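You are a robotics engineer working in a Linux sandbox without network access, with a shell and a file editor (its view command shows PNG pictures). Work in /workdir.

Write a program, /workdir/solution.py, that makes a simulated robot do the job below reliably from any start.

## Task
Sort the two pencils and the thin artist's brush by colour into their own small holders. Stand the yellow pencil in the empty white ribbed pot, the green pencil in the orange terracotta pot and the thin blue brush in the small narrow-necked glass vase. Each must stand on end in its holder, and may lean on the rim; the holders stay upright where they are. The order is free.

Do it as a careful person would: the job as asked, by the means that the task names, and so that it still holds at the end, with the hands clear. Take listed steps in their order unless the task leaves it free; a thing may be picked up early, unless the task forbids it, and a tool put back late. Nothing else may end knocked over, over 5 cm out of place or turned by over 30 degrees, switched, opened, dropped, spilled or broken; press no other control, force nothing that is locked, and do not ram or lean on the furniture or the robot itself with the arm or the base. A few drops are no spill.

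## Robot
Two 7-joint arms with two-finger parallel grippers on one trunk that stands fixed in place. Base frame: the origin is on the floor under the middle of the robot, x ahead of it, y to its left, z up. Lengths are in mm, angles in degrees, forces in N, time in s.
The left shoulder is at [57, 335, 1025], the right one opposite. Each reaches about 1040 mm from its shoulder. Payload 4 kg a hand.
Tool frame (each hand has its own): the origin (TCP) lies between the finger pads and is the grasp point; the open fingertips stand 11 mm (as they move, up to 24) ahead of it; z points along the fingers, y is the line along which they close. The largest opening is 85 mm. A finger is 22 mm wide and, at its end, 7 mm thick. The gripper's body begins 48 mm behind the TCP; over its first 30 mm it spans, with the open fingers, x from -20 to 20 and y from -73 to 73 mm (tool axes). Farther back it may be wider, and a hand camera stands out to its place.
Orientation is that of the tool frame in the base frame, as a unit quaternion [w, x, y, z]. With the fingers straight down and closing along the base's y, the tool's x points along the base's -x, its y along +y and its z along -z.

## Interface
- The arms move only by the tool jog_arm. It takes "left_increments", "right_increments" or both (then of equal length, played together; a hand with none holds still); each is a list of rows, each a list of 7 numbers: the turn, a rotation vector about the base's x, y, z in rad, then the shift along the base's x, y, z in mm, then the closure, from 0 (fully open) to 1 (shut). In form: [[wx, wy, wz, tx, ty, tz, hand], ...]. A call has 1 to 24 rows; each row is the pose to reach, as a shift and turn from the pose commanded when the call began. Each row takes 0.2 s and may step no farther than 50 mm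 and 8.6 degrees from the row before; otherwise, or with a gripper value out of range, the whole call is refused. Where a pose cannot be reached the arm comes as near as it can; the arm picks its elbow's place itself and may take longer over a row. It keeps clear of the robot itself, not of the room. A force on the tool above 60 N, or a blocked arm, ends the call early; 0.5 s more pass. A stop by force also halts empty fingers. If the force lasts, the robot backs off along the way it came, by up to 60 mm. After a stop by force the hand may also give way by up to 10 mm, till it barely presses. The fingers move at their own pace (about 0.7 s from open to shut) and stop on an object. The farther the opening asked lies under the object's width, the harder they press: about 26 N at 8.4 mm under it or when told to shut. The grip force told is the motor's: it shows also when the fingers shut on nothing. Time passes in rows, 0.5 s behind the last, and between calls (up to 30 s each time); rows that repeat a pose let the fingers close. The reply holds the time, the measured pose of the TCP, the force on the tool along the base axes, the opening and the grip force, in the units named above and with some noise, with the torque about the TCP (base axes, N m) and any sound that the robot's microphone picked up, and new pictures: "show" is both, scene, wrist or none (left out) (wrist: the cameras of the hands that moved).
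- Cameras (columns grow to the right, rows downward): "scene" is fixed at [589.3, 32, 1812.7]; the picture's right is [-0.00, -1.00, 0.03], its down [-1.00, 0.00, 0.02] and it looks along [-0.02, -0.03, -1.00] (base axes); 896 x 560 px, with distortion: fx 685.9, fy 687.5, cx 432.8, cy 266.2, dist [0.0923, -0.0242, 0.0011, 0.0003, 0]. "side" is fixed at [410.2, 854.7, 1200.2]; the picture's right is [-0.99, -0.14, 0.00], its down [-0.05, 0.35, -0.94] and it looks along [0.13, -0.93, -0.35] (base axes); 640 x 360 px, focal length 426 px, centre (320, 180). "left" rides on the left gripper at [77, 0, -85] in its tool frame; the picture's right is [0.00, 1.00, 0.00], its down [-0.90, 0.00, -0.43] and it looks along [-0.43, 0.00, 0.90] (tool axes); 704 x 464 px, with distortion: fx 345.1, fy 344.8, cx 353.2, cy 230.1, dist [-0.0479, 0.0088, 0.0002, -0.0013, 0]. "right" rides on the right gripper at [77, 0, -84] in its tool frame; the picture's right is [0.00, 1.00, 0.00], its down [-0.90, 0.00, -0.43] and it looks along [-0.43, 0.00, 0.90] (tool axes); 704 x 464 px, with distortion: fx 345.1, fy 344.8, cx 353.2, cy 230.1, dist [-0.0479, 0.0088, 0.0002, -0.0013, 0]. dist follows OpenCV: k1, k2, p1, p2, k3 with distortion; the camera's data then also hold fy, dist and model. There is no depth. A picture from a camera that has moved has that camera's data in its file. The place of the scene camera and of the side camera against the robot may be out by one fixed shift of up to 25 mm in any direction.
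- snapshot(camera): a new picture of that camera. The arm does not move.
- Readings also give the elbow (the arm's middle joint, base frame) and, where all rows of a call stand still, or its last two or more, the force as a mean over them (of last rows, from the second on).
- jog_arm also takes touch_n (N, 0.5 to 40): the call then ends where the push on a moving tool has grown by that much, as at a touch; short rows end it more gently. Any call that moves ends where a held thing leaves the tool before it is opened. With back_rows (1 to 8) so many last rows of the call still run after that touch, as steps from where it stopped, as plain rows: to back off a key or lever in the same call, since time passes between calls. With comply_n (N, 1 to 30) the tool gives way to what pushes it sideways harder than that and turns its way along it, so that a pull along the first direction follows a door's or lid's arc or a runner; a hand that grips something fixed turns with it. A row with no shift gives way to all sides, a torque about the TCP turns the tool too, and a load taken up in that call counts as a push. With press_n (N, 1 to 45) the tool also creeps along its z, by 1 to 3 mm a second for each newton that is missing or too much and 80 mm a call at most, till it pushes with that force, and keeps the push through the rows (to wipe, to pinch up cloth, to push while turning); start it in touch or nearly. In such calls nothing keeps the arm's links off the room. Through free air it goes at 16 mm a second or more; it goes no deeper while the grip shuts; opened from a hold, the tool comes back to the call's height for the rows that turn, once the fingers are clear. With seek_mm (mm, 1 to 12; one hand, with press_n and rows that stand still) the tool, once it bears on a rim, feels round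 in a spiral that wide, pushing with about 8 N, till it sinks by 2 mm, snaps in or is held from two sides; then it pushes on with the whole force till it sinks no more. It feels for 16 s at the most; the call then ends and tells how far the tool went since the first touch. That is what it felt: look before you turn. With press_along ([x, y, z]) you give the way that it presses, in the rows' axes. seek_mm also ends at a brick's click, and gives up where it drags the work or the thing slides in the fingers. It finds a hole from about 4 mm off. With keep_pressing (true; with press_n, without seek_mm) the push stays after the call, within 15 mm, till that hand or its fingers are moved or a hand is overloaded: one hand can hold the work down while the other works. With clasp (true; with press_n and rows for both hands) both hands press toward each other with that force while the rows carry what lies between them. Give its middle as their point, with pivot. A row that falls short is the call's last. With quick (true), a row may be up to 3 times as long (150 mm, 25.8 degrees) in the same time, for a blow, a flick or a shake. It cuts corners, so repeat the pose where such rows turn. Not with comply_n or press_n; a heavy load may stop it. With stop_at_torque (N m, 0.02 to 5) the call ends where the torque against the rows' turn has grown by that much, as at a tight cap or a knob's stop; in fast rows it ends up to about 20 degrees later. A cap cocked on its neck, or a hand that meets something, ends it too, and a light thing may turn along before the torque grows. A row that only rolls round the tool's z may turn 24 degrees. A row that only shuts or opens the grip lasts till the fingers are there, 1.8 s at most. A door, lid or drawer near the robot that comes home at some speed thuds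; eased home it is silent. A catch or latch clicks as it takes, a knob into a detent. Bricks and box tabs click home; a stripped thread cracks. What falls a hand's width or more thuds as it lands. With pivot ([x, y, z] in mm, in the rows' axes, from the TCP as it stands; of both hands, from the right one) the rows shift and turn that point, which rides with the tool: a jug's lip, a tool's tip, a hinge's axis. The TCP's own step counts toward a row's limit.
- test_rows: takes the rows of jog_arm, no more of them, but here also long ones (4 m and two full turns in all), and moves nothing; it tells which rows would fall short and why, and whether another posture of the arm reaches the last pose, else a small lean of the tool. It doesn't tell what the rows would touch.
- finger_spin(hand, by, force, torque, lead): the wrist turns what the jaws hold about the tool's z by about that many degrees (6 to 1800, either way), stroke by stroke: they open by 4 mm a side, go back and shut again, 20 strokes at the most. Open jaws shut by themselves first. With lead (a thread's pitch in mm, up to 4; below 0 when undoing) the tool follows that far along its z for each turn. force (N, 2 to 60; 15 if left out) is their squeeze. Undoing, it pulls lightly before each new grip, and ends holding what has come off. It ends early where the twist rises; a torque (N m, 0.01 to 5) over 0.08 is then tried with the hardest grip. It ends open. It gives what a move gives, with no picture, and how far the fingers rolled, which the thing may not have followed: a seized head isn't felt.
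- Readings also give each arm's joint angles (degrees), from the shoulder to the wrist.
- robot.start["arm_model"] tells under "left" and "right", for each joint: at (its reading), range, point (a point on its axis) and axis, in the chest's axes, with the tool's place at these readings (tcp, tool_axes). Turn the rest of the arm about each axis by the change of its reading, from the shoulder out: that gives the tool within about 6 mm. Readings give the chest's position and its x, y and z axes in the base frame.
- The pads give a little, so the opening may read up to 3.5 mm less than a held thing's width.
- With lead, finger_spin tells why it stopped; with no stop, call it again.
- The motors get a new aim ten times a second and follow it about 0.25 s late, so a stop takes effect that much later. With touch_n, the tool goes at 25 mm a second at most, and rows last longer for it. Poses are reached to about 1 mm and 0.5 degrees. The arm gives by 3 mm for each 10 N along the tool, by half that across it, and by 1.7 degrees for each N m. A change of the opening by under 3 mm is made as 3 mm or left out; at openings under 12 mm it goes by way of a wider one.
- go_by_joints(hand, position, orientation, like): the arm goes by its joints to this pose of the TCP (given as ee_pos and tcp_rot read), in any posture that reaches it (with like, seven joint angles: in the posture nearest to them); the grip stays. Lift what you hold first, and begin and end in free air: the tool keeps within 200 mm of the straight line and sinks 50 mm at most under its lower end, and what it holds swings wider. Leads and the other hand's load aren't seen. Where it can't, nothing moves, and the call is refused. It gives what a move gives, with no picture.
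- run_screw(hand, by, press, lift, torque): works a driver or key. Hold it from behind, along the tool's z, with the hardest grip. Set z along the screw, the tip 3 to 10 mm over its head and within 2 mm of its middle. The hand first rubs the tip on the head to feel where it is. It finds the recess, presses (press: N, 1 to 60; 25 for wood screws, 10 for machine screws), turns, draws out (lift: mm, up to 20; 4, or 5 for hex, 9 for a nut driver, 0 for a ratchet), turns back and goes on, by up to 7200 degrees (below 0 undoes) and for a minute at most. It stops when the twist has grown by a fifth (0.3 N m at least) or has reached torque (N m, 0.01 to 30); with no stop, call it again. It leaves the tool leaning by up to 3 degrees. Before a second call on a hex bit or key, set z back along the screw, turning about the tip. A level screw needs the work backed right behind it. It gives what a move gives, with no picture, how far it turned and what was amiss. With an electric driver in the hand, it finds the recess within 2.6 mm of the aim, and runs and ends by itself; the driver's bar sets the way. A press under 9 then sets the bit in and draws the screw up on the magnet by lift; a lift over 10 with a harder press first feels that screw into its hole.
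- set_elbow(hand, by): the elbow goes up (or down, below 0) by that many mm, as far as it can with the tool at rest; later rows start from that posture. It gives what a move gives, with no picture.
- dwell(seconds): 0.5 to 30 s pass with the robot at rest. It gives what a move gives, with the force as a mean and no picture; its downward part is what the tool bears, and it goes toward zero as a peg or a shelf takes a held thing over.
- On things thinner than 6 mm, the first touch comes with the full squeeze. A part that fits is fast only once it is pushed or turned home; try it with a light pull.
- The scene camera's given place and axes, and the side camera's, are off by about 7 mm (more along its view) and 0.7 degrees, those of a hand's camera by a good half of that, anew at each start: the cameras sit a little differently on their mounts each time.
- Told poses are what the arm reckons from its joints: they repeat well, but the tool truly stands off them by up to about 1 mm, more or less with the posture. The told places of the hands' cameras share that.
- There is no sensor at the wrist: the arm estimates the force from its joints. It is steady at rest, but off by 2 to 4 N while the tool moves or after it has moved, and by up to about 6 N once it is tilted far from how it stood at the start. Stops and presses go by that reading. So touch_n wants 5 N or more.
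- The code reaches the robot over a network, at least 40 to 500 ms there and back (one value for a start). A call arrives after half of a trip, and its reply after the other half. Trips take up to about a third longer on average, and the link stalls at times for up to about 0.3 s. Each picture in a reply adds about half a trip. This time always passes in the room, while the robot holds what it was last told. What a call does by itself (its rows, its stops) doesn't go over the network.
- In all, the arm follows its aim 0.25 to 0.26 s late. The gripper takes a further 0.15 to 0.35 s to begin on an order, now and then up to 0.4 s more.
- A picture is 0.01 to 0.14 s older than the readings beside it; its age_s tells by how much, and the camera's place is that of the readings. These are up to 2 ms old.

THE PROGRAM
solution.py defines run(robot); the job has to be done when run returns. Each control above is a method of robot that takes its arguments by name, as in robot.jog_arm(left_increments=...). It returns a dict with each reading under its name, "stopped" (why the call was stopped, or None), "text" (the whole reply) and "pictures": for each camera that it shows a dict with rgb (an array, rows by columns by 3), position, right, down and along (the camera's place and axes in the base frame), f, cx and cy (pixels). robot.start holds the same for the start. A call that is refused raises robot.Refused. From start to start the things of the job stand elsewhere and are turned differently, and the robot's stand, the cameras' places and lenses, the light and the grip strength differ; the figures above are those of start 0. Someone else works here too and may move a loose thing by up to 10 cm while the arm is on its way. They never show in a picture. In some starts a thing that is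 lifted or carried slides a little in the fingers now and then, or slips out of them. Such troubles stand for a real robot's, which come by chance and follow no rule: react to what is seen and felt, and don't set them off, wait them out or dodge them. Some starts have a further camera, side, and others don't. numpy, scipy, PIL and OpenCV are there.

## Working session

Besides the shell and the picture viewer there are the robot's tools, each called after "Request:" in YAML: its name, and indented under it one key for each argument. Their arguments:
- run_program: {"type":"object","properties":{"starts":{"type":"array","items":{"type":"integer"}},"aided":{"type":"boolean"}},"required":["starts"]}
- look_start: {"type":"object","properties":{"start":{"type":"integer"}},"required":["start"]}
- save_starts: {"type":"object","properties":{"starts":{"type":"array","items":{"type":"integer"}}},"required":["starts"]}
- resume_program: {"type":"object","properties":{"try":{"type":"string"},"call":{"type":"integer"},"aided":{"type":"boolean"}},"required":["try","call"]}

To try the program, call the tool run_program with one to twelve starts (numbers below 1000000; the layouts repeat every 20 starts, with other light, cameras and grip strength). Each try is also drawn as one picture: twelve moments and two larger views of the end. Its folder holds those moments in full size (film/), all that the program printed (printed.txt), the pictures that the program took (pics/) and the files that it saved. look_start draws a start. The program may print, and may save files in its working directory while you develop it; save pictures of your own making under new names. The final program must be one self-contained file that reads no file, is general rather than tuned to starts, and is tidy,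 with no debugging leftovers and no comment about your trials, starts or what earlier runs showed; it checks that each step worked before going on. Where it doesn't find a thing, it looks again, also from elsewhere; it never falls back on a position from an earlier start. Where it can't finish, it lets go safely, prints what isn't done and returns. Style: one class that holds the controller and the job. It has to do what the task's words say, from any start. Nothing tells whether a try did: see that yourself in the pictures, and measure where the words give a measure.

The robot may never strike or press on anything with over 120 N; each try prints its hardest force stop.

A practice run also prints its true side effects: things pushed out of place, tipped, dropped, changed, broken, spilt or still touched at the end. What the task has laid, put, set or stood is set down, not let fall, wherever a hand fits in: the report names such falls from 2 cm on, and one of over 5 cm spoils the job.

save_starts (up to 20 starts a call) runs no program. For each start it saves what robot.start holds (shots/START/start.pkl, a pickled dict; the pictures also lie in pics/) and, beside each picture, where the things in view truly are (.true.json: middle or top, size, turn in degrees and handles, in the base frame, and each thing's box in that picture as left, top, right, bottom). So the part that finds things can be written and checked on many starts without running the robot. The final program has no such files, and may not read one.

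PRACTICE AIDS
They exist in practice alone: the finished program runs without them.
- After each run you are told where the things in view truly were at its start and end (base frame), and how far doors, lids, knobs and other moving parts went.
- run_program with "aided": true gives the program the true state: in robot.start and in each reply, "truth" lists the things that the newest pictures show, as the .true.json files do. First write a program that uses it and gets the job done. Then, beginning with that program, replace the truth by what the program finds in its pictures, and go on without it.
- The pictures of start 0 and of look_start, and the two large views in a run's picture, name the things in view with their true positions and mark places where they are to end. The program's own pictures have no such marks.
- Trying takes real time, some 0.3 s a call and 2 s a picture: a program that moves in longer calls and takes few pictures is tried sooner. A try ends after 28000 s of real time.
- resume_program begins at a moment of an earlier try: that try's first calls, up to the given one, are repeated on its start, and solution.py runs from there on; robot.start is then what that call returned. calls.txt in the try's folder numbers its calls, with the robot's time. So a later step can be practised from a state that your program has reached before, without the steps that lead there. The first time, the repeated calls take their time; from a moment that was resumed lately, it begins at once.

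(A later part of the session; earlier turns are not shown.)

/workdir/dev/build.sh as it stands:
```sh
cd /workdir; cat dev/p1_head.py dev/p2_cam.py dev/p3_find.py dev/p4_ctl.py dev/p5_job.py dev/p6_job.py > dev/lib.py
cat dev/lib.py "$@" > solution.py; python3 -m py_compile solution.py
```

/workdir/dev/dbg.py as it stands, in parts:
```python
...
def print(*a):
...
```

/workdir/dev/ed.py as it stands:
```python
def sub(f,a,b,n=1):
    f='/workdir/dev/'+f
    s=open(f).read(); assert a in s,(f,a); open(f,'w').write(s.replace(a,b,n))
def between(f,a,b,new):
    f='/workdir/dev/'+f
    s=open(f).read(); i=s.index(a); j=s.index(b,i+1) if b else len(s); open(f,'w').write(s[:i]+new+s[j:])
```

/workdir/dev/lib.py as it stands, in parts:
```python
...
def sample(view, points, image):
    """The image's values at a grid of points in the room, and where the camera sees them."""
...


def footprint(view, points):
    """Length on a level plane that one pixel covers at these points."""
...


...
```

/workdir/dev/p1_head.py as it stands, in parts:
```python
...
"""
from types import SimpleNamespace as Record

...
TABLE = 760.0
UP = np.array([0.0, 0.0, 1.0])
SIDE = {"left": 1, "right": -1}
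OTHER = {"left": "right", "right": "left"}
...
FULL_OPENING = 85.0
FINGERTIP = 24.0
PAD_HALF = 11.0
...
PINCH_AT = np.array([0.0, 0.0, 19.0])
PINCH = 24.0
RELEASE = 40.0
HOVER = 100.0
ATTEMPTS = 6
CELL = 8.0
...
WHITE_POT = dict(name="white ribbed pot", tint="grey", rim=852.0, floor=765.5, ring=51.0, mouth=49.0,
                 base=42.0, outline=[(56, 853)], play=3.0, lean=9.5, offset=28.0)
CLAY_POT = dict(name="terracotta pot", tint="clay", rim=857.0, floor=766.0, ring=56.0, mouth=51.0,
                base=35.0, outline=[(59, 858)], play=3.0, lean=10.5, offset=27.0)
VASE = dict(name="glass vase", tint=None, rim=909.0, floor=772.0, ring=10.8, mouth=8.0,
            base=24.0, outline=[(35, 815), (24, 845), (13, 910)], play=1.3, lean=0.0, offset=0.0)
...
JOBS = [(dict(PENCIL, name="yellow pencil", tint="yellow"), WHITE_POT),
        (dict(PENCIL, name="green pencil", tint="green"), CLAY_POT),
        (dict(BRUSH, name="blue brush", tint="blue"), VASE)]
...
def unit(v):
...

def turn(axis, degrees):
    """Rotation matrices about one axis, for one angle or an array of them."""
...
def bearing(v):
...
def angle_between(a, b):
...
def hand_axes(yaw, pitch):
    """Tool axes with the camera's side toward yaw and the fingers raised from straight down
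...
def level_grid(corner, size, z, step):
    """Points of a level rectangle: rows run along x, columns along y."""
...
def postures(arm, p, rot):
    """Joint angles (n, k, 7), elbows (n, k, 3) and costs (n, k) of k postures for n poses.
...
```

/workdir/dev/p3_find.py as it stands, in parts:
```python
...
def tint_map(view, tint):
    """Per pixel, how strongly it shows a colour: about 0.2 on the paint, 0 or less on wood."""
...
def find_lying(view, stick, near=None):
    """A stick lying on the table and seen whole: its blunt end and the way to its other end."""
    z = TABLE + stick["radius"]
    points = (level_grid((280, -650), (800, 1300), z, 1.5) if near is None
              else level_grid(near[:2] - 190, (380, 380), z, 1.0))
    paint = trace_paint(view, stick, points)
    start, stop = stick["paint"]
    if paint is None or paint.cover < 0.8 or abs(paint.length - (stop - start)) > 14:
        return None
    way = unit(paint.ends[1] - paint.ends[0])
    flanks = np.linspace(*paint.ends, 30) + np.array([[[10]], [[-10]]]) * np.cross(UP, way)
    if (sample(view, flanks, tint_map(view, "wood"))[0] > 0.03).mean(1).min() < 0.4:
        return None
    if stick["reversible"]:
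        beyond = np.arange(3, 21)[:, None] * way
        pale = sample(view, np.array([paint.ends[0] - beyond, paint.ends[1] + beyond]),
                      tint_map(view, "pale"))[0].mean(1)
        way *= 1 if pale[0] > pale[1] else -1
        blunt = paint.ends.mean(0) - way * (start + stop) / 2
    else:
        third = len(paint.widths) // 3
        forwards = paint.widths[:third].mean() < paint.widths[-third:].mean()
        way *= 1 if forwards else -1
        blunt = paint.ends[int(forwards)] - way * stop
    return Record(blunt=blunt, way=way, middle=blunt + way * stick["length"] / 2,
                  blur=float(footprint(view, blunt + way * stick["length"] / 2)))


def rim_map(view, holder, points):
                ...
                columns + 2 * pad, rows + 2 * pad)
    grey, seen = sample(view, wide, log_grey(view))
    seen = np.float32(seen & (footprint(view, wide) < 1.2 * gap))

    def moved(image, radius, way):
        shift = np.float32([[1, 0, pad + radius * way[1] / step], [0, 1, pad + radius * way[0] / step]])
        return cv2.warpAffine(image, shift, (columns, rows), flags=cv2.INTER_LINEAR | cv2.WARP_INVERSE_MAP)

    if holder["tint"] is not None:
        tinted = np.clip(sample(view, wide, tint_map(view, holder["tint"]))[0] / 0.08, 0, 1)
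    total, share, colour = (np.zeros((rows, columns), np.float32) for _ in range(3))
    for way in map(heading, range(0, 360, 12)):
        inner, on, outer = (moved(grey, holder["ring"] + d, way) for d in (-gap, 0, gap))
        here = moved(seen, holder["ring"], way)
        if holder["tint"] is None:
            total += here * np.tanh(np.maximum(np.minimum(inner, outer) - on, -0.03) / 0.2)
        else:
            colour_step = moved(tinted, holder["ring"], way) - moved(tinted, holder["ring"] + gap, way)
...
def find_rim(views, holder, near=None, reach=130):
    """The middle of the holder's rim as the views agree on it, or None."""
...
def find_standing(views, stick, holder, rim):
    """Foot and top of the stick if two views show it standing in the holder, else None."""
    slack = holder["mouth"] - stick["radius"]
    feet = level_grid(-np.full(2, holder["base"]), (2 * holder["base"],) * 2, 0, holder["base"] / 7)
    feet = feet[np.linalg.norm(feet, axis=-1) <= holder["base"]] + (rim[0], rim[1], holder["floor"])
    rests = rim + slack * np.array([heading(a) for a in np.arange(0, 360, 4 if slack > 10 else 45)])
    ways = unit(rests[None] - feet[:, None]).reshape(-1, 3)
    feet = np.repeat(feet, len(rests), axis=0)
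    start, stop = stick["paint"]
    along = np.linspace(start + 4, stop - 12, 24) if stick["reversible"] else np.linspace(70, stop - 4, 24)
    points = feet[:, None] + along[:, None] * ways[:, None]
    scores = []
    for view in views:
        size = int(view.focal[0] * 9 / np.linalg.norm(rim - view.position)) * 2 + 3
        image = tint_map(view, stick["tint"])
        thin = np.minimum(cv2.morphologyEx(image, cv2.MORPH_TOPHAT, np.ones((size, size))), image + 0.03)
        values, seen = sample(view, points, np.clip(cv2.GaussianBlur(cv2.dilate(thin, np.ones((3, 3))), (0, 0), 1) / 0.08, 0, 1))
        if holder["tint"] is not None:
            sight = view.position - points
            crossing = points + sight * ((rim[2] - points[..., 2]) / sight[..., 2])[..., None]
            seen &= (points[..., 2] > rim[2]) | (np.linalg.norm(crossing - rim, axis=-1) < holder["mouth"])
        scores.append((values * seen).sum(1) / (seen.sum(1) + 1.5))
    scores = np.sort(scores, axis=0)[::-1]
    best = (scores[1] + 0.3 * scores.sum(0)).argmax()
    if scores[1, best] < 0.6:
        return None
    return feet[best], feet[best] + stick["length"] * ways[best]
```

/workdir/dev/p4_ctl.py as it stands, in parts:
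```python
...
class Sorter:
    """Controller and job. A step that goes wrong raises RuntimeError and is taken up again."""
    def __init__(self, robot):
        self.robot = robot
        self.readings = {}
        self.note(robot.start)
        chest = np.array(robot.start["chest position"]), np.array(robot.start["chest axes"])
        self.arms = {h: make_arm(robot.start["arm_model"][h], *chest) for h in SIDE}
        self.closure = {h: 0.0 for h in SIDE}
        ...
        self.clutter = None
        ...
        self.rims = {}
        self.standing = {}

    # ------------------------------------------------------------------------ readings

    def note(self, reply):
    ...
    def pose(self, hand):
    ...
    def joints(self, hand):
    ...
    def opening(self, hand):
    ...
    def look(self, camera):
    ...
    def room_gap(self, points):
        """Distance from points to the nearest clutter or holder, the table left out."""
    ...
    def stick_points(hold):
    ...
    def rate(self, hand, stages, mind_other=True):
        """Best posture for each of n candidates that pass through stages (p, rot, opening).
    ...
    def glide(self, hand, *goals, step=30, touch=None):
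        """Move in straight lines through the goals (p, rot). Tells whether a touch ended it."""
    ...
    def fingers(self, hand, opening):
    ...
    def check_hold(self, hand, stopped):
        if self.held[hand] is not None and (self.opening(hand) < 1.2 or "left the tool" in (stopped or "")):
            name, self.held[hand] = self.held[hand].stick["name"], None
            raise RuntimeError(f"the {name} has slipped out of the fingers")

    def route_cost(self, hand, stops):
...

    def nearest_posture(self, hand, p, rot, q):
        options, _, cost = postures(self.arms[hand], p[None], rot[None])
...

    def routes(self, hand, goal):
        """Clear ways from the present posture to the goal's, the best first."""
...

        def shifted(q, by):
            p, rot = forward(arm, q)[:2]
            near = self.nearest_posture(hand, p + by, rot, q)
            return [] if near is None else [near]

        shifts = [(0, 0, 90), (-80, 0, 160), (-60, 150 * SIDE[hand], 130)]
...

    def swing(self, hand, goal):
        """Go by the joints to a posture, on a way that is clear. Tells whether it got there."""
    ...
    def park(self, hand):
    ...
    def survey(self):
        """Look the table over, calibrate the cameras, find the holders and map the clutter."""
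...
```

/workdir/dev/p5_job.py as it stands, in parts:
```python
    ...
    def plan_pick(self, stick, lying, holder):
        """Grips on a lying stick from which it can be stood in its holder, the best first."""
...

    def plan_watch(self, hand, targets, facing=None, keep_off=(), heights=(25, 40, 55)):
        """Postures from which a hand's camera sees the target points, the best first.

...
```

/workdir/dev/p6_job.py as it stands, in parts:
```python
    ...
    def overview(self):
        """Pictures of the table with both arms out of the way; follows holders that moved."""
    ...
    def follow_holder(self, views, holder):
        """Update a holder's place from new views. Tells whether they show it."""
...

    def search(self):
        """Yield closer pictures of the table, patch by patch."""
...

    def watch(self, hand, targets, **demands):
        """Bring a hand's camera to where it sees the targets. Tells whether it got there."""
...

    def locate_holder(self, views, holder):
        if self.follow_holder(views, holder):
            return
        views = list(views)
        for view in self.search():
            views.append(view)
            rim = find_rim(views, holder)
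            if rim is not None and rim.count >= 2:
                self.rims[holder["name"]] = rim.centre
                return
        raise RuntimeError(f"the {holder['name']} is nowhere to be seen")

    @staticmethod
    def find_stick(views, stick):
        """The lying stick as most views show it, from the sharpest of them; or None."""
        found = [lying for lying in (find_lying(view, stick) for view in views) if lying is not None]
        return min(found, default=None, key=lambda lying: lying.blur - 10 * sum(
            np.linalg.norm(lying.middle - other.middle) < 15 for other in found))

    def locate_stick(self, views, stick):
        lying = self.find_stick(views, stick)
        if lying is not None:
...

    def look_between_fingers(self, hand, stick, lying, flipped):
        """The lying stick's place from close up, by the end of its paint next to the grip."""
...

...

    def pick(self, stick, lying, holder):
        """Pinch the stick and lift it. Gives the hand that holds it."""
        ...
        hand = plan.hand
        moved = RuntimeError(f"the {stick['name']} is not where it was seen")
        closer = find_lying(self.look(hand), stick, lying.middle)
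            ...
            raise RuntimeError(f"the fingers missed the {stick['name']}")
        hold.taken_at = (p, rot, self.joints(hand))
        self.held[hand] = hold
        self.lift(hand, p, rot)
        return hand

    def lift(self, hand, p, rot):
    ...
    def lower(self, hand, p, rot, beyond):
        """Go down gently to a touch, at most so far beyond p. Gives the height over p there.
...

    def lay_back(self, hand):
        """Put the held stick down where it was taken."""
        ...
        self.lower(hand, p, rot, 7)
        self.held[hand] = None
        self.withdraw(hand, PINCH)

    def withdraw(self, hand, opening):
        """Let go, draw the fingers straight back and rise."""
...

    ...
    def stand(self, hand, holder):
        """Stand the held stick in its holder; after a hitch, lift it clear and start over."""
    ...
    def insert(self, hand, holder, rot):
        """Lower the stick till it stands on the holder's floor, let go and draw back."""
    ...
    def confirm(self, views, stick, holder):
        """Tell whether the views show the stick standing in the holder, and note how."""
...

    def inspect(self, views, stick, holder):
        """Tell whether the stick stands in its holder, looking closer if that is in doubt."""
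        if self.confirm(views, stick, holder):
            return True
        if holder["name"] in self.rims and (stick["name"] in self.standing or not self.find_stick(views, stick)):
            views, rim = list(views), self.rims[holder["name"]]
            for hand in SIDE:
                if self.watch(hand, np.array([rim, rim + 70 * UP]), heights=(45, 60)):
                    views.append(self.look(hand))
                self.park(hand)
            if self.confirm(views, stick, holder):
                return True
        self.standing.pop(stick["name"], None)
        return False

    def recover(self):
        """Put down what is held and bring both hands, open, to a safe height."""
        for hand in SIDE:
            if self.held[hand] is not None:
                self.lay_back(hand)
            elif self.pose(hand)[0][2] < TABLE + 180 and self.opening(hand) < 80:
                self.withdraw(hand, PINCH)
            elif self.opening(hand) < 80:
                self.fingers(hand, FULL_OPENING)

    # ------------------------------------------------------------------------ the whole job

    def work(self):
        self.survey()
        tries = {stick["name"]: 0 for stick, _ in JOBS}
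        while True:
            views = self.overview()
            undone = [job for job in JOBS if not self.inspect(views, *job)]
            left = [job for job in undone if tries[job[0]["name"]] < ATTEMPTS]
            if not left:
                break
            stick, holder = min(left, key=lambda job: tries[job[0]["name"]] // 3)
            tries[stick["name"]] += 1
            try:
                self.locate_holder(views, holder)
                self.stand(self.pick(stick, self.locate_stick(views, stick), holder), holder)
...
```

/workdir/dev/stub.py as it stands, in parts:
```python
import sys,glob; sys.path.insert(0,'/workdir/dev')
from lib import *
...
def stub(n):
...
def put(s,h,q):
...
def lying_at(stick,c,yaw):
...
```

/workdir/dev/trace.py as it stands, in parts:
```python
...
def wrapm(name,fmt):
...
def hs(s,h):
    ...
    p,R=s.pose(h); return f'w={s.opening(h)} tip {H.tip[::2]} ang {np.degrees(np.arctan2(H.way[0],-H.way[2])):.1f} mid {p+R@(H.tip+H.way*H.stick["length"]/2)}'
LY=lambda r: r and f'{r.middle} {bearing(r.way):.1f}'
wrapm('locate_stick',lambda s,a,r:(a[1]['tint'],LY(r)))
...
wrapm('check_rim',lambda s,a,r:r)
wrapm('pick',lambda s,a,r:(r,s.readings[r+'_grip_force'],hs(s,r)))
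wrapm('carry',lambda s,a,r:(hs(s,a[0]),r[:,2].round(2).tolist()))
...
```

```bash
cd /workdir; python3 - <<'E'
import sys; sys.path.insert(0,'/workdir/dev')
from ed import *
sub('p1_head.py',"ATTEMPTS = 6","ATTEMPTS = 9\nSEARCH_PLACES = [(540, 230), (540, -230), (780, 130), (780, -180), (960, 0)]")
# ---- finding
sub('p3_find.py',"    return Record(blunt=blunt, way=way, middle=blunt + way * stick[\"length\"] / 2,\n                  blur=float(footprint(view, blunt + way * stick[\"length\"] / 2)))\n",
'''    middle = blunt + way * stick["length"] / 2
    return Record(blunt=blunt, way=way, middle=middle, flat=True, blur=float(footprint(view, middle)))


def find_agreed(views, stick):
    """A lying stick on which two views agree, as the sharpest of them shows it; or None."""
    found = [lying for lying in (find_lying(view, stick) for view in views) if lying is not None]
    agreed = [a for a in found if any(
        b is not a and np.linalg.norm(a.middle - b.middle) < 10 and angle_between(a.way, b.way) < 5 for b in found)]
    return min(agreed, default=None, key=lambda lying: lying.blur)


def thin_colour(view, stick, near):
    """Per pixel, from 0 to 1, how clearly it shows a thin line of the stick's colour."""
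    size = int(view.focal[0] * 9 / np.linalg.norm(near - view.position)) * 2 + 3
    image = tint_map(view, stick["tint"])
    thin = np.minimum(cv2.morphologyEx(image, cv2.MORPH_TOPHAT, np.ones((size, size))), image + 0.03)
    return np.clip(cv2.GaussianBlur(cv2.dilate(thin, np.ones((3, 3))), (0, 0), 1) / 0.08, 0, 1)


def find_propped(views, stick, near):
    """A stick in any position, by the points of the room that three views show in its colour.

    Its upper end is taken for the point, and a hidden part is supposed to lie below."""
    points = np.vstack([level_grid(near[:2] - 210, (420, 420), z, 3) for z in np.arange(3, 200, 3) + TABLE])
    votes = sum(np.multiply(*sample(view, points, thin_colour(view, stick, near))) for view in views)
    cloud = points[votes > max(2.6, 0.8 * votes.max())]
    if len(cloud) < 20:
        return None
    best, inliers = 9, None
    for a, b in cloud[np.random.default_rng(0).integers(len(cloud), size=(500, 2))]:
        if 25 < np.linalg.norm(b - a) < 170:
            cells = ((cloud - (a + b) / 2) @ unit(b - a)) // 5
            aside = np.linalg.norm(np.cross(cloud - a, unit(b - a)), axis=1) + 100 * (np.abs(cells) > 30)
            thin = np.setdiff1d(cells[aside < 4], cells[(aside > 12) & (aside < 22)])
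            if len(thin) > best:
                best, inliers = len(thin), cloud[(aside < 8) & np.isin(cells, thin)]
    if inliers is None:
        return None
    centre = inliers.mean(0)
    way = np.linalg.svd(inliers - centre, full_matrices=False)[2][0]
    way *= np.copysign(1, way[2])
    blunt = centre + way * (np.percentile((inliers - centre) @ way, 98) - stick["paint"][1])
    return Record(blunt=blunt, way=way, middle=blunt + way * stick["length"] / 2, flat=False)
''')
between('p3_find.py',"        size = int(view.focal[0] * 9 / np.linalg.norm(rim","        if holder[\"tint\"] is not None:\n            sight","        values, seen = sample(view, points, thin_colour(view, stick, rim))\n")
sub('p4_ctl.py',"        self.standing = {}\n","        self.standing = {}\n        self.lying = {}\n        self.last_seen = {}\n")
sub('p4_ctl.py','''            name, self.held[hand] = self.held[hand].stick["name"], None
''','''            name, self.held[hand] = self.held[hand].stick["name"], None
            self.last_seen[name] = self.pose(hand)[0]
''')
between('p4_ctl.py',"    def nearest_posture","    def routes","")
sub('p4_ctl.py','''            near = self.nearest_posture(hand, p + by, rot, q)
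            return [] if near is None else [near]
''','''            options, _, cost = postures(arm, (p + by)[None], rot[None])
            cost = cost[0] + ((options[0] - q) ** 2).sum(-1) / 30 ** 2
            return [options[0, cost.argmin()]] if np.isfinite(cost.min()) else []
''')
# ---- planning
sub('p5_job.py',"    def plan_watch",'''    def plan_fetch(self, stick, place):
        """Any grips on a stick, however it lies or leans, the best first."""
        level = unit(np.cross(UP, place.way + (1e-6, 0, 0)))
        start, stop = stick["paint"]
        poses, extra = [], []
        for along, side, tilt, roll in itertools.product(
                np.linspace(max(start, 40), stop - 8, 6), (1, -1), (-25, 0, 20, 35),
                (0,) if place.flat else range(-180, 180, 30)):
            rot = np.column_stack([side * place.way, -side * level, np.cross(level, place.way)])
            rot = turn(place.way, roll) @ rot @ turn([0, 1, 0], -tilt)
            p = place.blunt + along * place.way - rot @ PINCH_AT * (1 if place.flat else 0.6)
            lift = max(TABLE - self.lowest_point(p, rot, 0 if place.flat else 8), 0)
            if place.flat or lift < 8:
                poses.append((p + (TABLE - self.lowest_point(p, rot, 0) if place.flat else lift) * UP, rot))
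                extra.append(((along - 0.6 * stick["length"]) / 45) ** 2 + ((tilt - 12) / 20) ** 2)
        p, rot = (np.array(part) for part in zip(*poses))
        plans = []
        for hand in SIDE:
            stages = [(p - 75 * rot[:, :, 2], rot, FETCH), (p, rot, FETCH), (p + 120 * UP, rot, 8)]
            q, cost = self.rate(hand, stages, mind_other=False)
            plans += [Record(hand=hand, p=p[i], rot=rot[i], hover=q[0, i], cost=cost[i] + extra[i])
                      for i in np.nonzero(np.isfinite(cost))[0]]
        return sorted(plans, key=lambda plan: plan.cost)

    @staticmethod
    def lowest_point(p, rot, half_opening):
        return p[2] + FINGERTIP * rot[2, 2] - PAD_HALF * abs(rot[2, 0]) - half_opening * abs(rot[2, 1])

    def plan_lay(self, hand, holder):
        """Poses that lay the held stick on a free part of the table, the best first; for the
        first of them it is made sure that the stick can be stood in its holder from there."""
        hold = self.held[hand]
        stick, points = hold.stick, self.stick_points(hold)
        others = [lying.blunt + np.linspace(0, 2, 12)[:, None] * (lying.middle - lying.blunt)
                  for name, lying in self.lying.items() if lying is not None and name != stick["name"]]
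        level = np.degrees(np.arctan2(hold.way[0], -hold.way[2])) % 180 - 90
        plans = []
        for x, y, yaw in itertools.product((90, 130, 170), range(-280, 330, 60), range(0, 360, 30)):
            rot = hand_axes(yaw, level)
            p = np.array([self.front + x, y, 0]) - rot @ points[4]
            p[2] += TABLE - self.lowest_point(p, rot, 0)
            laid = p + points @ rot.T
            gap = min([self.room_gap(laid).min(), 3 * (laid[:, 0].min() - self.front + 25)]
                      + [2 * np.linalg.norm(laid[:, None] - other, axis=-1).min() for other in others])
            if gap > 50:
                plans.append(Record(p=p, rot=rot, laid=laid[::-1] if hold.flipped else laid,
                                    cost=max(150 - gap, 0) / 20 + abs(y - self.rims[holder["name"]][1]) / 300))
        if not plans:
            return []
        p, rot = np.array([plan.p for plan in plans]), np.array([plan.rot for plan in plans])
        q, costs = self.rate(hand, [(p + HOVER * UP, rot, 8), (p, rot, PINCH)], mind_other=False)
        for plan, hover, cost in zip(plans, q[0], costs):
            plan.hover, plan.cost = hover, plan.cost + cost + (((hover - self.joints(hand)) / 150) ** 2).sum()
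        plans = sorted((plan for plan in plans if np.isfinite(plan.cost)), key=lambda plan: plan.cost)
        for plan in plans[:24:3]:
            lying = Record(blunt=plan.laid[0], way=unit(plan.laid[-1] - plan.laid[0]))
            if self.plan_pick(stick, lying, holder):
                return [plan] + plans
        return plans

    def plan_watch''')
sub('p1_head.py',"from types import","import itertools\nfrom types import")
sub('p1_head.py',"RELEASE = 40.0\n","FETCH = 30.0\nRELEASE = 40.0\n")
# ---- looking
between('p6_job.py',"    def search(self):","    def watch",'''    def close_views(self, target):
        """Pictures of a place from close by, one from each hand that can get there."""
        views = []
        for hand in SIDE:
            if self.watch(hand, np.array([target, target + 70 * UP]), heights=(50, 65)):
                views.append(self.look(hand))
            self.park(hand)
        return views

    @staticmethod
    def places_to_search(last):
        places = SEARCH_PLACES if last is None else [last[:2]] + SEARCH_PLACES
        return [np.array([x, y, TABLE + 60.0]) for x, y in places]

''')
between('p6_job.py',"    def locate_holder","    def look_between_fingers",'''    def locate_holder(self, views, holder):
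        if self.follow_holder(views, holder):
            return
        for place in self.places_to_search(self.rims.get(holder["name"])):
            rim = find_rim(views + self.close_views(place), holder)
            if rim is not None and rim.count >= 2:
                self.rims[holder["name"]] = rim.centre
                return
        raise LookupError(f"the {holder['name']} is nowhere to be seen")

    def locate_stick(self, views, stick):
        if self.lying[stick["name"]] is not None:
            return self.lying[stick["name"]]
        for place in self.places_to_search(self.last_seen.get(stick["name"])):
            more = views + self.close_views(place)
            found = find_agreed(more, stick) or find_propped(more, stick, place)
            if found is not None:
                return found
        raise LookupError(f"the {stick['name']} is nowhere to be seen")

''')
# ---- picking
between('p6_job.py',"    def pick(","        moved = RuntimeError",'''    def reach_for(self, plans):
        """Bring a hand to the start of the first plan that it can get to. Gives that plan."""
        for plan in plans[:6]:
            if self.park(OTHER[plan.hand]) and self.swing(plan.hand, plan.hover):
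                return plan
        return None

    def pick(self, stick, lying, plan):
        """Pinch the lying stick under the hand and lift it."""
        hand = plan.hand
''')
sub('p6_job.py',"        hold.taken_at = (p, rot, self.joints(hand))\n","")
sub('p6_job.py',"        self.lift(hand, p, rot)\n        return hand\n","        self.lift(hand, p, rot)\n")
between('p6_job.py',"    def lay_back","    def withdraw",'''    def fetch(self, stick, place, holder, attempt):
        """Take a stick out of an awkward place by any grip, and lay it where there is room."""
        plans = self.plan_fetch(stick, place)
        plan = self.reach_for(plans[min(2 * attempt, len(plans) // 2):])
        if plan is None:
            raise RuntimeError(f"there is no way to grip the {stick['name']}")
        hand, p, rot = plan.hand, plan.p, plan.rot
        self.fingers(hand, FETCH)
        self.glide(hand, (p - 12 * rot[:, 2], rot), step=5, touch=8)
        self.glide(hand, (p, rot), step=2.5, touch=8)
        self.fingers(hand, 0)
        if not 2 < self.opening(hand) < 12:
            raise RuntimeError(f"the fingers missed the {stick['name']}")
        p = self.pose(hand)[0]
        self.held[hand] = Record(stick=stick, flipped=False, tip=(place.blunt - p) @ rot, way=place.way @ rot)
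        self.glide(hand, (p + 14 * UP, rot), step=5)
        self.glide(hand, (p + 120 * UP, rot), step=12)
        self.lay_down(hand, holder)

    def lay_down(self, hand, holder):
        self.park(OTHER[hand])
        name = self.held[hand].stick["name"]
        for plan in self.plan_lay(hand, holder)[:8]:
            if self.swing(hand, plan.hover):
                self.glide(hand, (plan.p + 14 * UP, plan.rot), step=5, touch=8)
                self.lower(hand, plan.p, plan.rot, 7)
                self.held[hand], self.last_seen[name] = None, plan.p
                self.withdraw(hand, PINCH)
                return
        raise RuntimeError(f"there is no room to lay the {name} down")

''')
between('p6_job.py',"    def inspect(",None,'''    def inspect(self, views, stick, holder):
        """Tell whether the stick stands in its holder, looking closer if that is in doubt."""
        name = stick["name"]
        self.lying[name] = None
        if self.confirm(views, stick, holder):
            return True
        self.lying[name] = find_agreed(views, stick)
        if self.lying[name] is not None:
            self.last_seen[name] = self.lying[name].middle
        elif holder["name"] in self.rims:
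            if self.confirm(views + self.close_views(self.rims[holder["name"]]), stick, holder):
                return True
        self.standing.pop(name, None)
        return False

    # ------------------------------------------------------------------------ the whole job

    def sort(self, views, stick, holder, attempt):
        """One go at a stick: into its holder or, if no grip allows that, to a better place."""
        self.locate_holder(views, holder)
        place = self.locate_stick(views, stick)
        direct = place.flat and attempt % 5 < 4
        plan = self.reach_for(self.plan_pick(stick, place, holder)) if direct else None
        if plan is None:
            self.fetch(stick, place, holder, attempt)
        else:
            self.pick(stick, place, plan)
            self.stand(plan.hand, holder)

    def free_hands(self):
        """Put down what is held and bring both hands, open, to a safe height."""
        for hand in SIDE:
            if self.held[hand] is not None:
                self.lay_down(hand, next(holder for stick, holder in JOBS if stick is self.held[hand].stick))
            elif self.pose(hand)[0][2] < TABLE + 180 and self.opening(hand) < 80:
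                self.withdraw(hand, PINCH)
            elif self.opening(hand) < 80:
                self.fingers(hand, FULL_OPENING)

    def give_up(self):
        """Set down what a hand still holds right where it is, and take the hands away."""
        for hand in SIDE:
            with contextlib.suppress(RuntimeError, self.robot.Refused):
                if self.held[hand] is not None:
                    p, rot = self.pose(hand)
                    self.glide(hand, (np.r_[p[:2], TABLE], rot), step=4, touch=6)
                    self.held[hand] = None
                    self.withdraw(hand, PINCH)
                self.park(hand)

    def work(self):
        undone, tries = JOBS, {stick["name"]: 0 for stick, _ in JOBS}
        for _ in range(len(JOBS) * ATTEMPTS + 3):
            try:
                self.free_hands()
                if self.clutter is None:
                    self.survey()
                views = self.overview()
                undone = [job for job in JOBS if not self.inspect(views, *job)]
                left = [job for job in undone if tries[job[0]["name"]] < ATTEMPTS]
                if not left:
                    break
                stick, holder = min(left, key=lambda job: tries[job[0]["name"]] // 3)
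                tries[stick["name"]] += 1
                try:
                    self.sort(views, stick, holder, tries[stick["name"]] - 1)
                except LookupError as trouble:
                    print(f"Looking again later: {trouble}.")
                    tries[stick["name"]] += 3
            except (RuntimeError, self.robot.Refused) as trouble:
                print(f"Trying again: {trouble}.")
        if undone:
            self.give_up()
        for stick, holder in undone:
            print(f"Not done: the {stick['name']} does not stand in the {holder['name']}.")
''')
sub('p1_head.py',"import itertools\n","import contextlib\nimport itertools\n")
sub('p6_job.py','''        self.held[hand] = None
        self.withdraw(hand, RELEASE)''','''        self.held[hand], self.last_seen[hold.stick["name"]] = None, p
        self.withdraw(hand, RELEASE)''')
sub('trace.py',"wrapm('pick',lambda s,a,r:(r,s.readings[r+'_grip_force'],hs(s,r)))","wrapm('pick',lambda s,a,r:(a[2].hand,s.readings[a[2].hand+'_grip_force'],hs(s,a[2].hand)))\nwrapm('fetch',lambda s,a,r:'ok')\nwrapm('close_views',lambda s,a,r:(a[0],[v.n for v in r]))\nwrapm('plan_fetch',lambda s,a,r:(len(r),[(p.hand[0],p.p,p.rot[:,2],round(float(p.cost),1)) for p in r[:2]]))\nwrapm('plan_lay',lambda s,a,r:(len(r),[(p.p,round(float(p.cost),1)) for p in r[:2]]))")
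sub('trace.py',"f'{r.middle} {bearing(r.way):.1f}'","f'{r.middle} {bearing(r.way):.1f} up {np.degrees(np.arcsin(r.way[2])):.0f}'")
E
sh dev/build.sh dev/dbg.py dev/trace.py
cat > dev/feas2.py <<'E'
from stub import *
import time
for n,k,c,yaw in [(0,0,[671,282],123),(0,2,[668,-123],-24),(1,2,[546,-240],-32),(2,0,[701,54],-142),(2,2,[571,-133],78),(2,2,[591,-296],90),(2,2,[582,-297],105),(2,2,[574,-159],97),(3,0,[622,327],95),(3,2,[671,-57],63),(3,2,[696,1],57),(3,2,[658,-37],85),(18,2,[508,-112],-15),(18,2,[677,-59],16),(18,2,[607,-120],12),(18,2,[598,-122],21)]:
    s,T=stub(n); stick,holder=JOBS[k]; ly=lying_at(stick,np.array(c,float),yaw); ly.flat=True
    t=time.time(); P=s.plan_fetch(stick,ly)
    if not P: print(n,k,'none'); continue
    pl=P[0]; put(s,pl.hand,pl.hover); s.held[pl.hand]=Record(stick=stick,flipped=False,tip=(ly.blunt-pl.p)@pl.rot,way=ly.way@pl.rot)
    Q=s.plan_lay(pl.hand,holder)
    H=s.held[pl.hand]; d=PINCH_AT-H.tip
    print(n,k,len(P),pl.hand,round(pl.cost,1),'along',round(d@H.way),'z',pl.rot[:,2],'lay',len(Q),Q[0].laid[[0,-1]].ravel(),round(Q[0].cost,1),round(time.time()-t))
E
cd dev; python3 feas2.py
```

```text
0 0 none
0 2 51 right 0.3 along 133 z [ 0.3 -0.1 -0.9] lay 166 [454.  117.  764.6 566.  -77.  764.6] 1.2 0
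1 2 59 right 0.4 along 133 z [ 0.3 -0.2 -0.9] lay 227 [ 465.  -108.   764.6  465.  -332.   764.6] 0.3 0
2 0 22 left 1.3 along 107 z [ 0.  0. -1.] lay 225 [553.5 155.3 763.8 466.5   4.7 763.8] 0.3 1
2 2 25 right 1.1 along 110 z [ 0.1  0.3 -0.9] lay 126 [454.  -77.  764.6 566.  117.  764.6] 1.4 0
2 2 19 right 1.5 along 87 z [ 0.   0.3 -0.9] lay 127 [510.   28.  764.6 510.  252.  764.6] 1.7 0
2 2 19 right 1.8 along 87 z [-0.1  0.3 -0.9] lay 127 [510.   28.  764.6 510.  252.  764.6] 1.7 0
2 2 11 right 2.5 along 87 z [ 0.  0. -1.] lay 135 [454.  -77.  764.6 566.  117.  764.6] 1.4 0
3 0 8 left 3.2 along 85 z [-0.   0.3 -0.9] lay 156 [510.  -67.  763.8 510.  107.  763.8] 0.7 1
3 2 28 right 0.2 along 133 z [ 0.2  0.3 -0.9] lay 166 [ 454.  -257.   764.6  566.   -63.   764.6] 0.9 0
3 2 18 right 1.4 along 87 z [ 0.2  0.3 -0.9] lay 160 [ 454.  -257.   764.6  566.   -63.   764.6] 1.1 0
3 2 41 right 0.5 along 133 z [ 0.   0.3 -0.9] lay 166 [ 454.  -257.   764.6  566.   -63.   764.6] 0.9 0
18 2 68 left 0.5 along 133 z [ 0.3 -0.1 -0.9] lay 204 [478.   20.  764.6 702.   20.  764.6] 0.9 0
18 2 40 right 1.7 along 157 z [ 0.3  0.1 -0.9] lay 126 [478.   20.  764.6 702.   20.  764.6] 0.9 0
18 2 8 right 3.7 along 87 z [ 0.  0. -1.] lay 129 [453.  -36.  764.6 647.   76.  764.6] 0.9 0
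18 2 8 right 4.9 along 87 z [ 0.  0. -1.] lay 129 [453.  -36.  764.6 647.   76.  764.6] 0.9 0
```

```bash
cd /workdir; python3 - <<'E'
import sys; sys.path.insert(0,'/workdir/dev')
from ed import *
between('p6_job.py',"    def locate_holder","    def look_between_fingers",'''    def locate_holder(self, views, holder):
        """Find a holder, from close by if the views don't show it. Tells whether it was found."""
        if self.follow_holder(views, holder):
            return True
        for place in self.places_to_search(self.rims.get(holder["name"])):
            rim = find_rim(views + self.close_views(place), holder)
            if rim is not None and rim.count >= 2:
                self.rims[holder["name"]] = rim.centre
                return True
        return False

    def locate_stick(self, views, stick):
        """Where a stick lies or leans, from close by if the views don't show it; or None."""
        found = self.lying[stick["name"]]
        for place in self.places_to_search(self.last_seen.get(stick["name"])):
            if found is None:
                more = views + self.close_views(place)
                found = find_agreed(more, stick) or find_propped(more, stick, place)
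        return found

''')
between('p6_job.py',"    def sort(","        direct =",'''    def sort(self, views, stick, holder):
        """One go at a stick: into its holder or, if no grip allows that, to a better place."""
        attempt = self.tries[stick["name"]]
        place = self.locate_stick(views, stick) if self.locate_holder(views, holder) else None
        self.tries[stick["name"]] += 1 if place else ATTEMPTS // 2 + 1
        if place is None:
            raise RuntimeError(f"the {stick['name']} or the {holder['name']} is nowhere to be seen")
''')
between('p6_job.py',"    def work(","            except (RuntimeError, self.robot.Refused) as trouble",'''    def work(self):
        undone = JOBS
        for _ in range(len(JOBS) * ATTEMPTS + 3):
            try:
                self.free_hands()
                if self.clutter is None:
                    self.survey()
                views = self.overview()
                undone = [job for job in JOBS if not self.inspect(views, *job)]
                left = [job for job in undone if self.tries[job[0]["name"]] < ATTEMPTS]
                if not left:
                    break
                self.sort(views, *min(left, key=lambda job: self.tries[job[0]["name"]] // 3))
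''')
sub('p4_ctl.py',"        self.last_seen = {}\n","        self.last_seen = {}\n        self.tries = {stick[\"name\"]: 0 for stick, _ in JOBS}\n")
E
cat > dev/awkward.py <<'E'

_work=Sorter.work
def take(s,k,holder):
    stick=JOBS[k][0]
    for _ in range(5):
        try:
            s.free_hands(); views=s.overview(); s.inspect(views,*JOBS[k]); pl=s.locate_stick(views,stick)
            plan=s.reach_for(s.plan_pick(stick,pl,holder)); s.pick(stick,pl,plan); return plan.hand
        except RuntimeError as e: print('setup',e)
def level_at(s,h,mid):
    H=s.held[h]; lev=np.degrees(np.arctan2(H.way[0],-H.way[2]))-90
    rot=np.array([hand_axes(y,lev) for y in range(0,360,20)]); p=mid-rot@s.stick_points(H)[4]
    q,c=s.rate(h,[(p+60*UP,rot,8),(p+10*UP,rot,8)]); i=np.argmin(c+(((q[0]-s.joints(h))/150)**2).sum(-1))
    s.swing(h,q[0,i]); return p[i],rot[i]
def awork(s):
    s.survey(); mode=int(abs(s.rims['glass vase'][1]))%2
    try:
        h=take(s,0,CLAY_POT if mode else WHITE_POT)
        if mode:
            s.stand(h,CLAY_POT); s.standing.clear(); s.clutter0=1
        else:
            p,rot=level_at(s,h,s.rims['white ribbed pot']+(0,0,7)); s.glide(h,(p,rot),step=5); s.held[h]=None; s.last_seen['yellow pencil']=p; s.withdraw(h,PINCH)
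            h=take(s,2,VASE)
            p,rot=level_at(s,h,s.rims['terracotta pot']+(-75,0,25)); s.glide(h,(p,rot),step=5); s.held[h]=None; s.last_seen['blue brush']=p; s.withdraw(h,PINCH)
    except RuntimeError as e: print('setup failed',e)
    print('=========== set up',mode); _work(s)
Sorter.work=awork
E
sh dev/build.sh dev/dbg.py dev/trace.py dev/awkward.py; grep -h survey runs/012*/detail.txt | cut -c100-200
```

```text
06.7, -51.6, 857. ]), 'glass vase': array([ 655.8, -224. ,  909. ])}
86. ,  17.5, 857. ]), 'glass vase': array([ 622. , -343.4,  909. ])}
730.2, -100.9,  857. ]), 'glass vase': array([ 454.7, -372.2,  909. ])}
34.6, -13.5, 857. ]), 'glass vase': array([ 579., -124.,  909.])}
29.9, -51.2, 857. ]), 'glass vase': array([ 521.2, -345.7,  909. ])}
09.4, -70.5, 857. ]), 'glass vase': array([ 408.3, -259. ,  909. ])}
```

```bash
cd /workdir; sed -i "s/mode=int(abs(s.rims\['glass vase'\]\[1\]))%2/mode=int(s.rims['glass vase'][0]>600)/" dev/awkward.py; sh dev/build.sh dev/dbg.py dev/trace.py dev/awkward.py
```

```text
(no output)
```

Request:
run_program:
  starts: [3,4]
  aided: true

```text
start 3: the program ran to its end; ended at 732 s after 331 calls; force stops 0; side effects: none; picture: runs/013_start3/film.png
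truly, at the start (base frame, mm): pencil middle [557.0, 294.0, 764.0], turned 110.0 degrees; ribbed pot middle [822.0, 175.0, 807.0], turned -12.0 degrees; pencil middle [543.0, 60.0, 764.0], turned -132.0 degrees; spare pot top [786.0, 18.0, 767.0], turned -80.0 degrees; art brush middle [656.0, 32.0, 765.0], turned 75.0 degrees; bud vase top [623.0, -344.0, 772.0], turned 117.0 degrees; small moss ball middle [745.0, 385.0, 850.0], turned -90.0 degrees; moss crumb middle [714.0, 303.0, 763.0], turned -22.0 degrees; moss crumb middle [732.0, 253.0, 764.0], turned -59.0 degrees; grey pot middle [745.0, 385.0, 791.0], turned -90.0 degrees; moss crumb middle [740.0, 315.0, 764.0], turned 2.0 degrees; moss crumb middle [770.0, 294.0, 764.0], turned -75.0 degrees
truly, at the end (base frame, mm): pencil middle [790.0, 206.0, 851.0], turned 132.0 degrees; ribbed pot middle [822.0, 175.0, 807.0], turned -12.0 degrees; pencil middle [790.0, -5.0, 832.0], turned -73.0 degrees; spare pot top [786.0, 18.0, 767.0], turned -80.0 degrees; art brush middle [622.0, -345.0, 885.0], turned 76.0 degrees; bud vase top [623.0, -344.0, 772.0], turned 117.0 degrees
truly, parts that move: hand vacuum power button slides from 0 (shut) to 2 (open) mm: -0 at the start, -0 to -0 on the way, -0 at the end; left table drawer slides from 0 (shut) to 290 (open) mm: 0 at the start, 0 to 0 on the way, 0 at the end; ink pad lid turns from 0 (shut) to 172 (open) degrees: 172 at the start, 172 to 172 on the way, 172 at the end; specimen scale tare button slides from 0 (shut) to 2 (open) mm: -0 at the start, -0 to -0 on the way, -0 at the end; right table drawer slides from 0 (shut) to 290 (open) mm: 0 at the start, 0 to 0 on the way, 0 at the end

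start 4: the program ran to its end; ended at 650 s after 275 calls; force stops 0; side effects: none; picture: runs/013_start4/film.png
truly, at the start (base frame, mm): pencil middle [441.0, 178.0, 764.0], turned 44.0 degrees; ribbed pot middle [730.0, 48.0, 807.0], turned 88.0 degrees; pencil middle [490.0, 19.0, 764.0], turned 153.0 degrees; spare pot top [730.0, -100.0, 767.0], turned -90.0 degrees; art brush middle [492.0, -176.0, 765.0], turned 126.0 degrees; bud vase top [455.0, -372.0, 772.0], turned 47.0 degrees; bud vase middle [455.0, -372.0, 835.0], turned 47.0 degrees; small moss ball middle [695.0, 285.0, 850.0], turned -90.0 degrees; moss crumb middle [664.0, 203.0, 763.0], turned -22.0 degrees; moss crumb middle [682.0, 153.0, 764.0], turned -59.0 degrees; moss crumb middle [690.0, 215.0, 764.0], turned 2.0 degrees; grey pot middle [695.0, 285.0, 791.0], turned -90.0 degrees; moss crumb middle [720.0, 194.0, 764.0], turned -75.0 degrees
truly, at the end (base frame, mm): pencil middle [730.0, 50.0, 856.0], turned 101.0 degrees; ribbed pot middle [730.0, 48.0, 807.0], turned 88.0 degrees; pencil middle [729.0, -52.0, 851.0], turned 105.0 degrees; spare pot top [730.0, -100.0, 767.0], turned -90.0 degrees; art brush middle [455.0, -372.0, 885.0], turned -7.0 degrees; bud vase top [455.0, -372.0, 772.0], turned 47.0 degrees; bud vase middle [455.0, -372.0, 835.0], turned 47.0 degrees; hand vacuum power button middle [716.0, 483.0, 912.0], slid to -0.0 (shut 0.0, open 2.0)
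truly, parts that move: hand vacuum power button slides from 0 (shut) to 2 (open) mm: -0 at the start, -0 to -0 on the way, -0 at the end; ink pad lid turns from 0 (shut) to 172 (open) degrees: 172 at the start, 172 to 172 on the way, 172 at the end; specimen scale tare button slides from 0 (shut) to 2 (open) mm: -0 at the start, -0 to -0 on the way, -0 at the end
```

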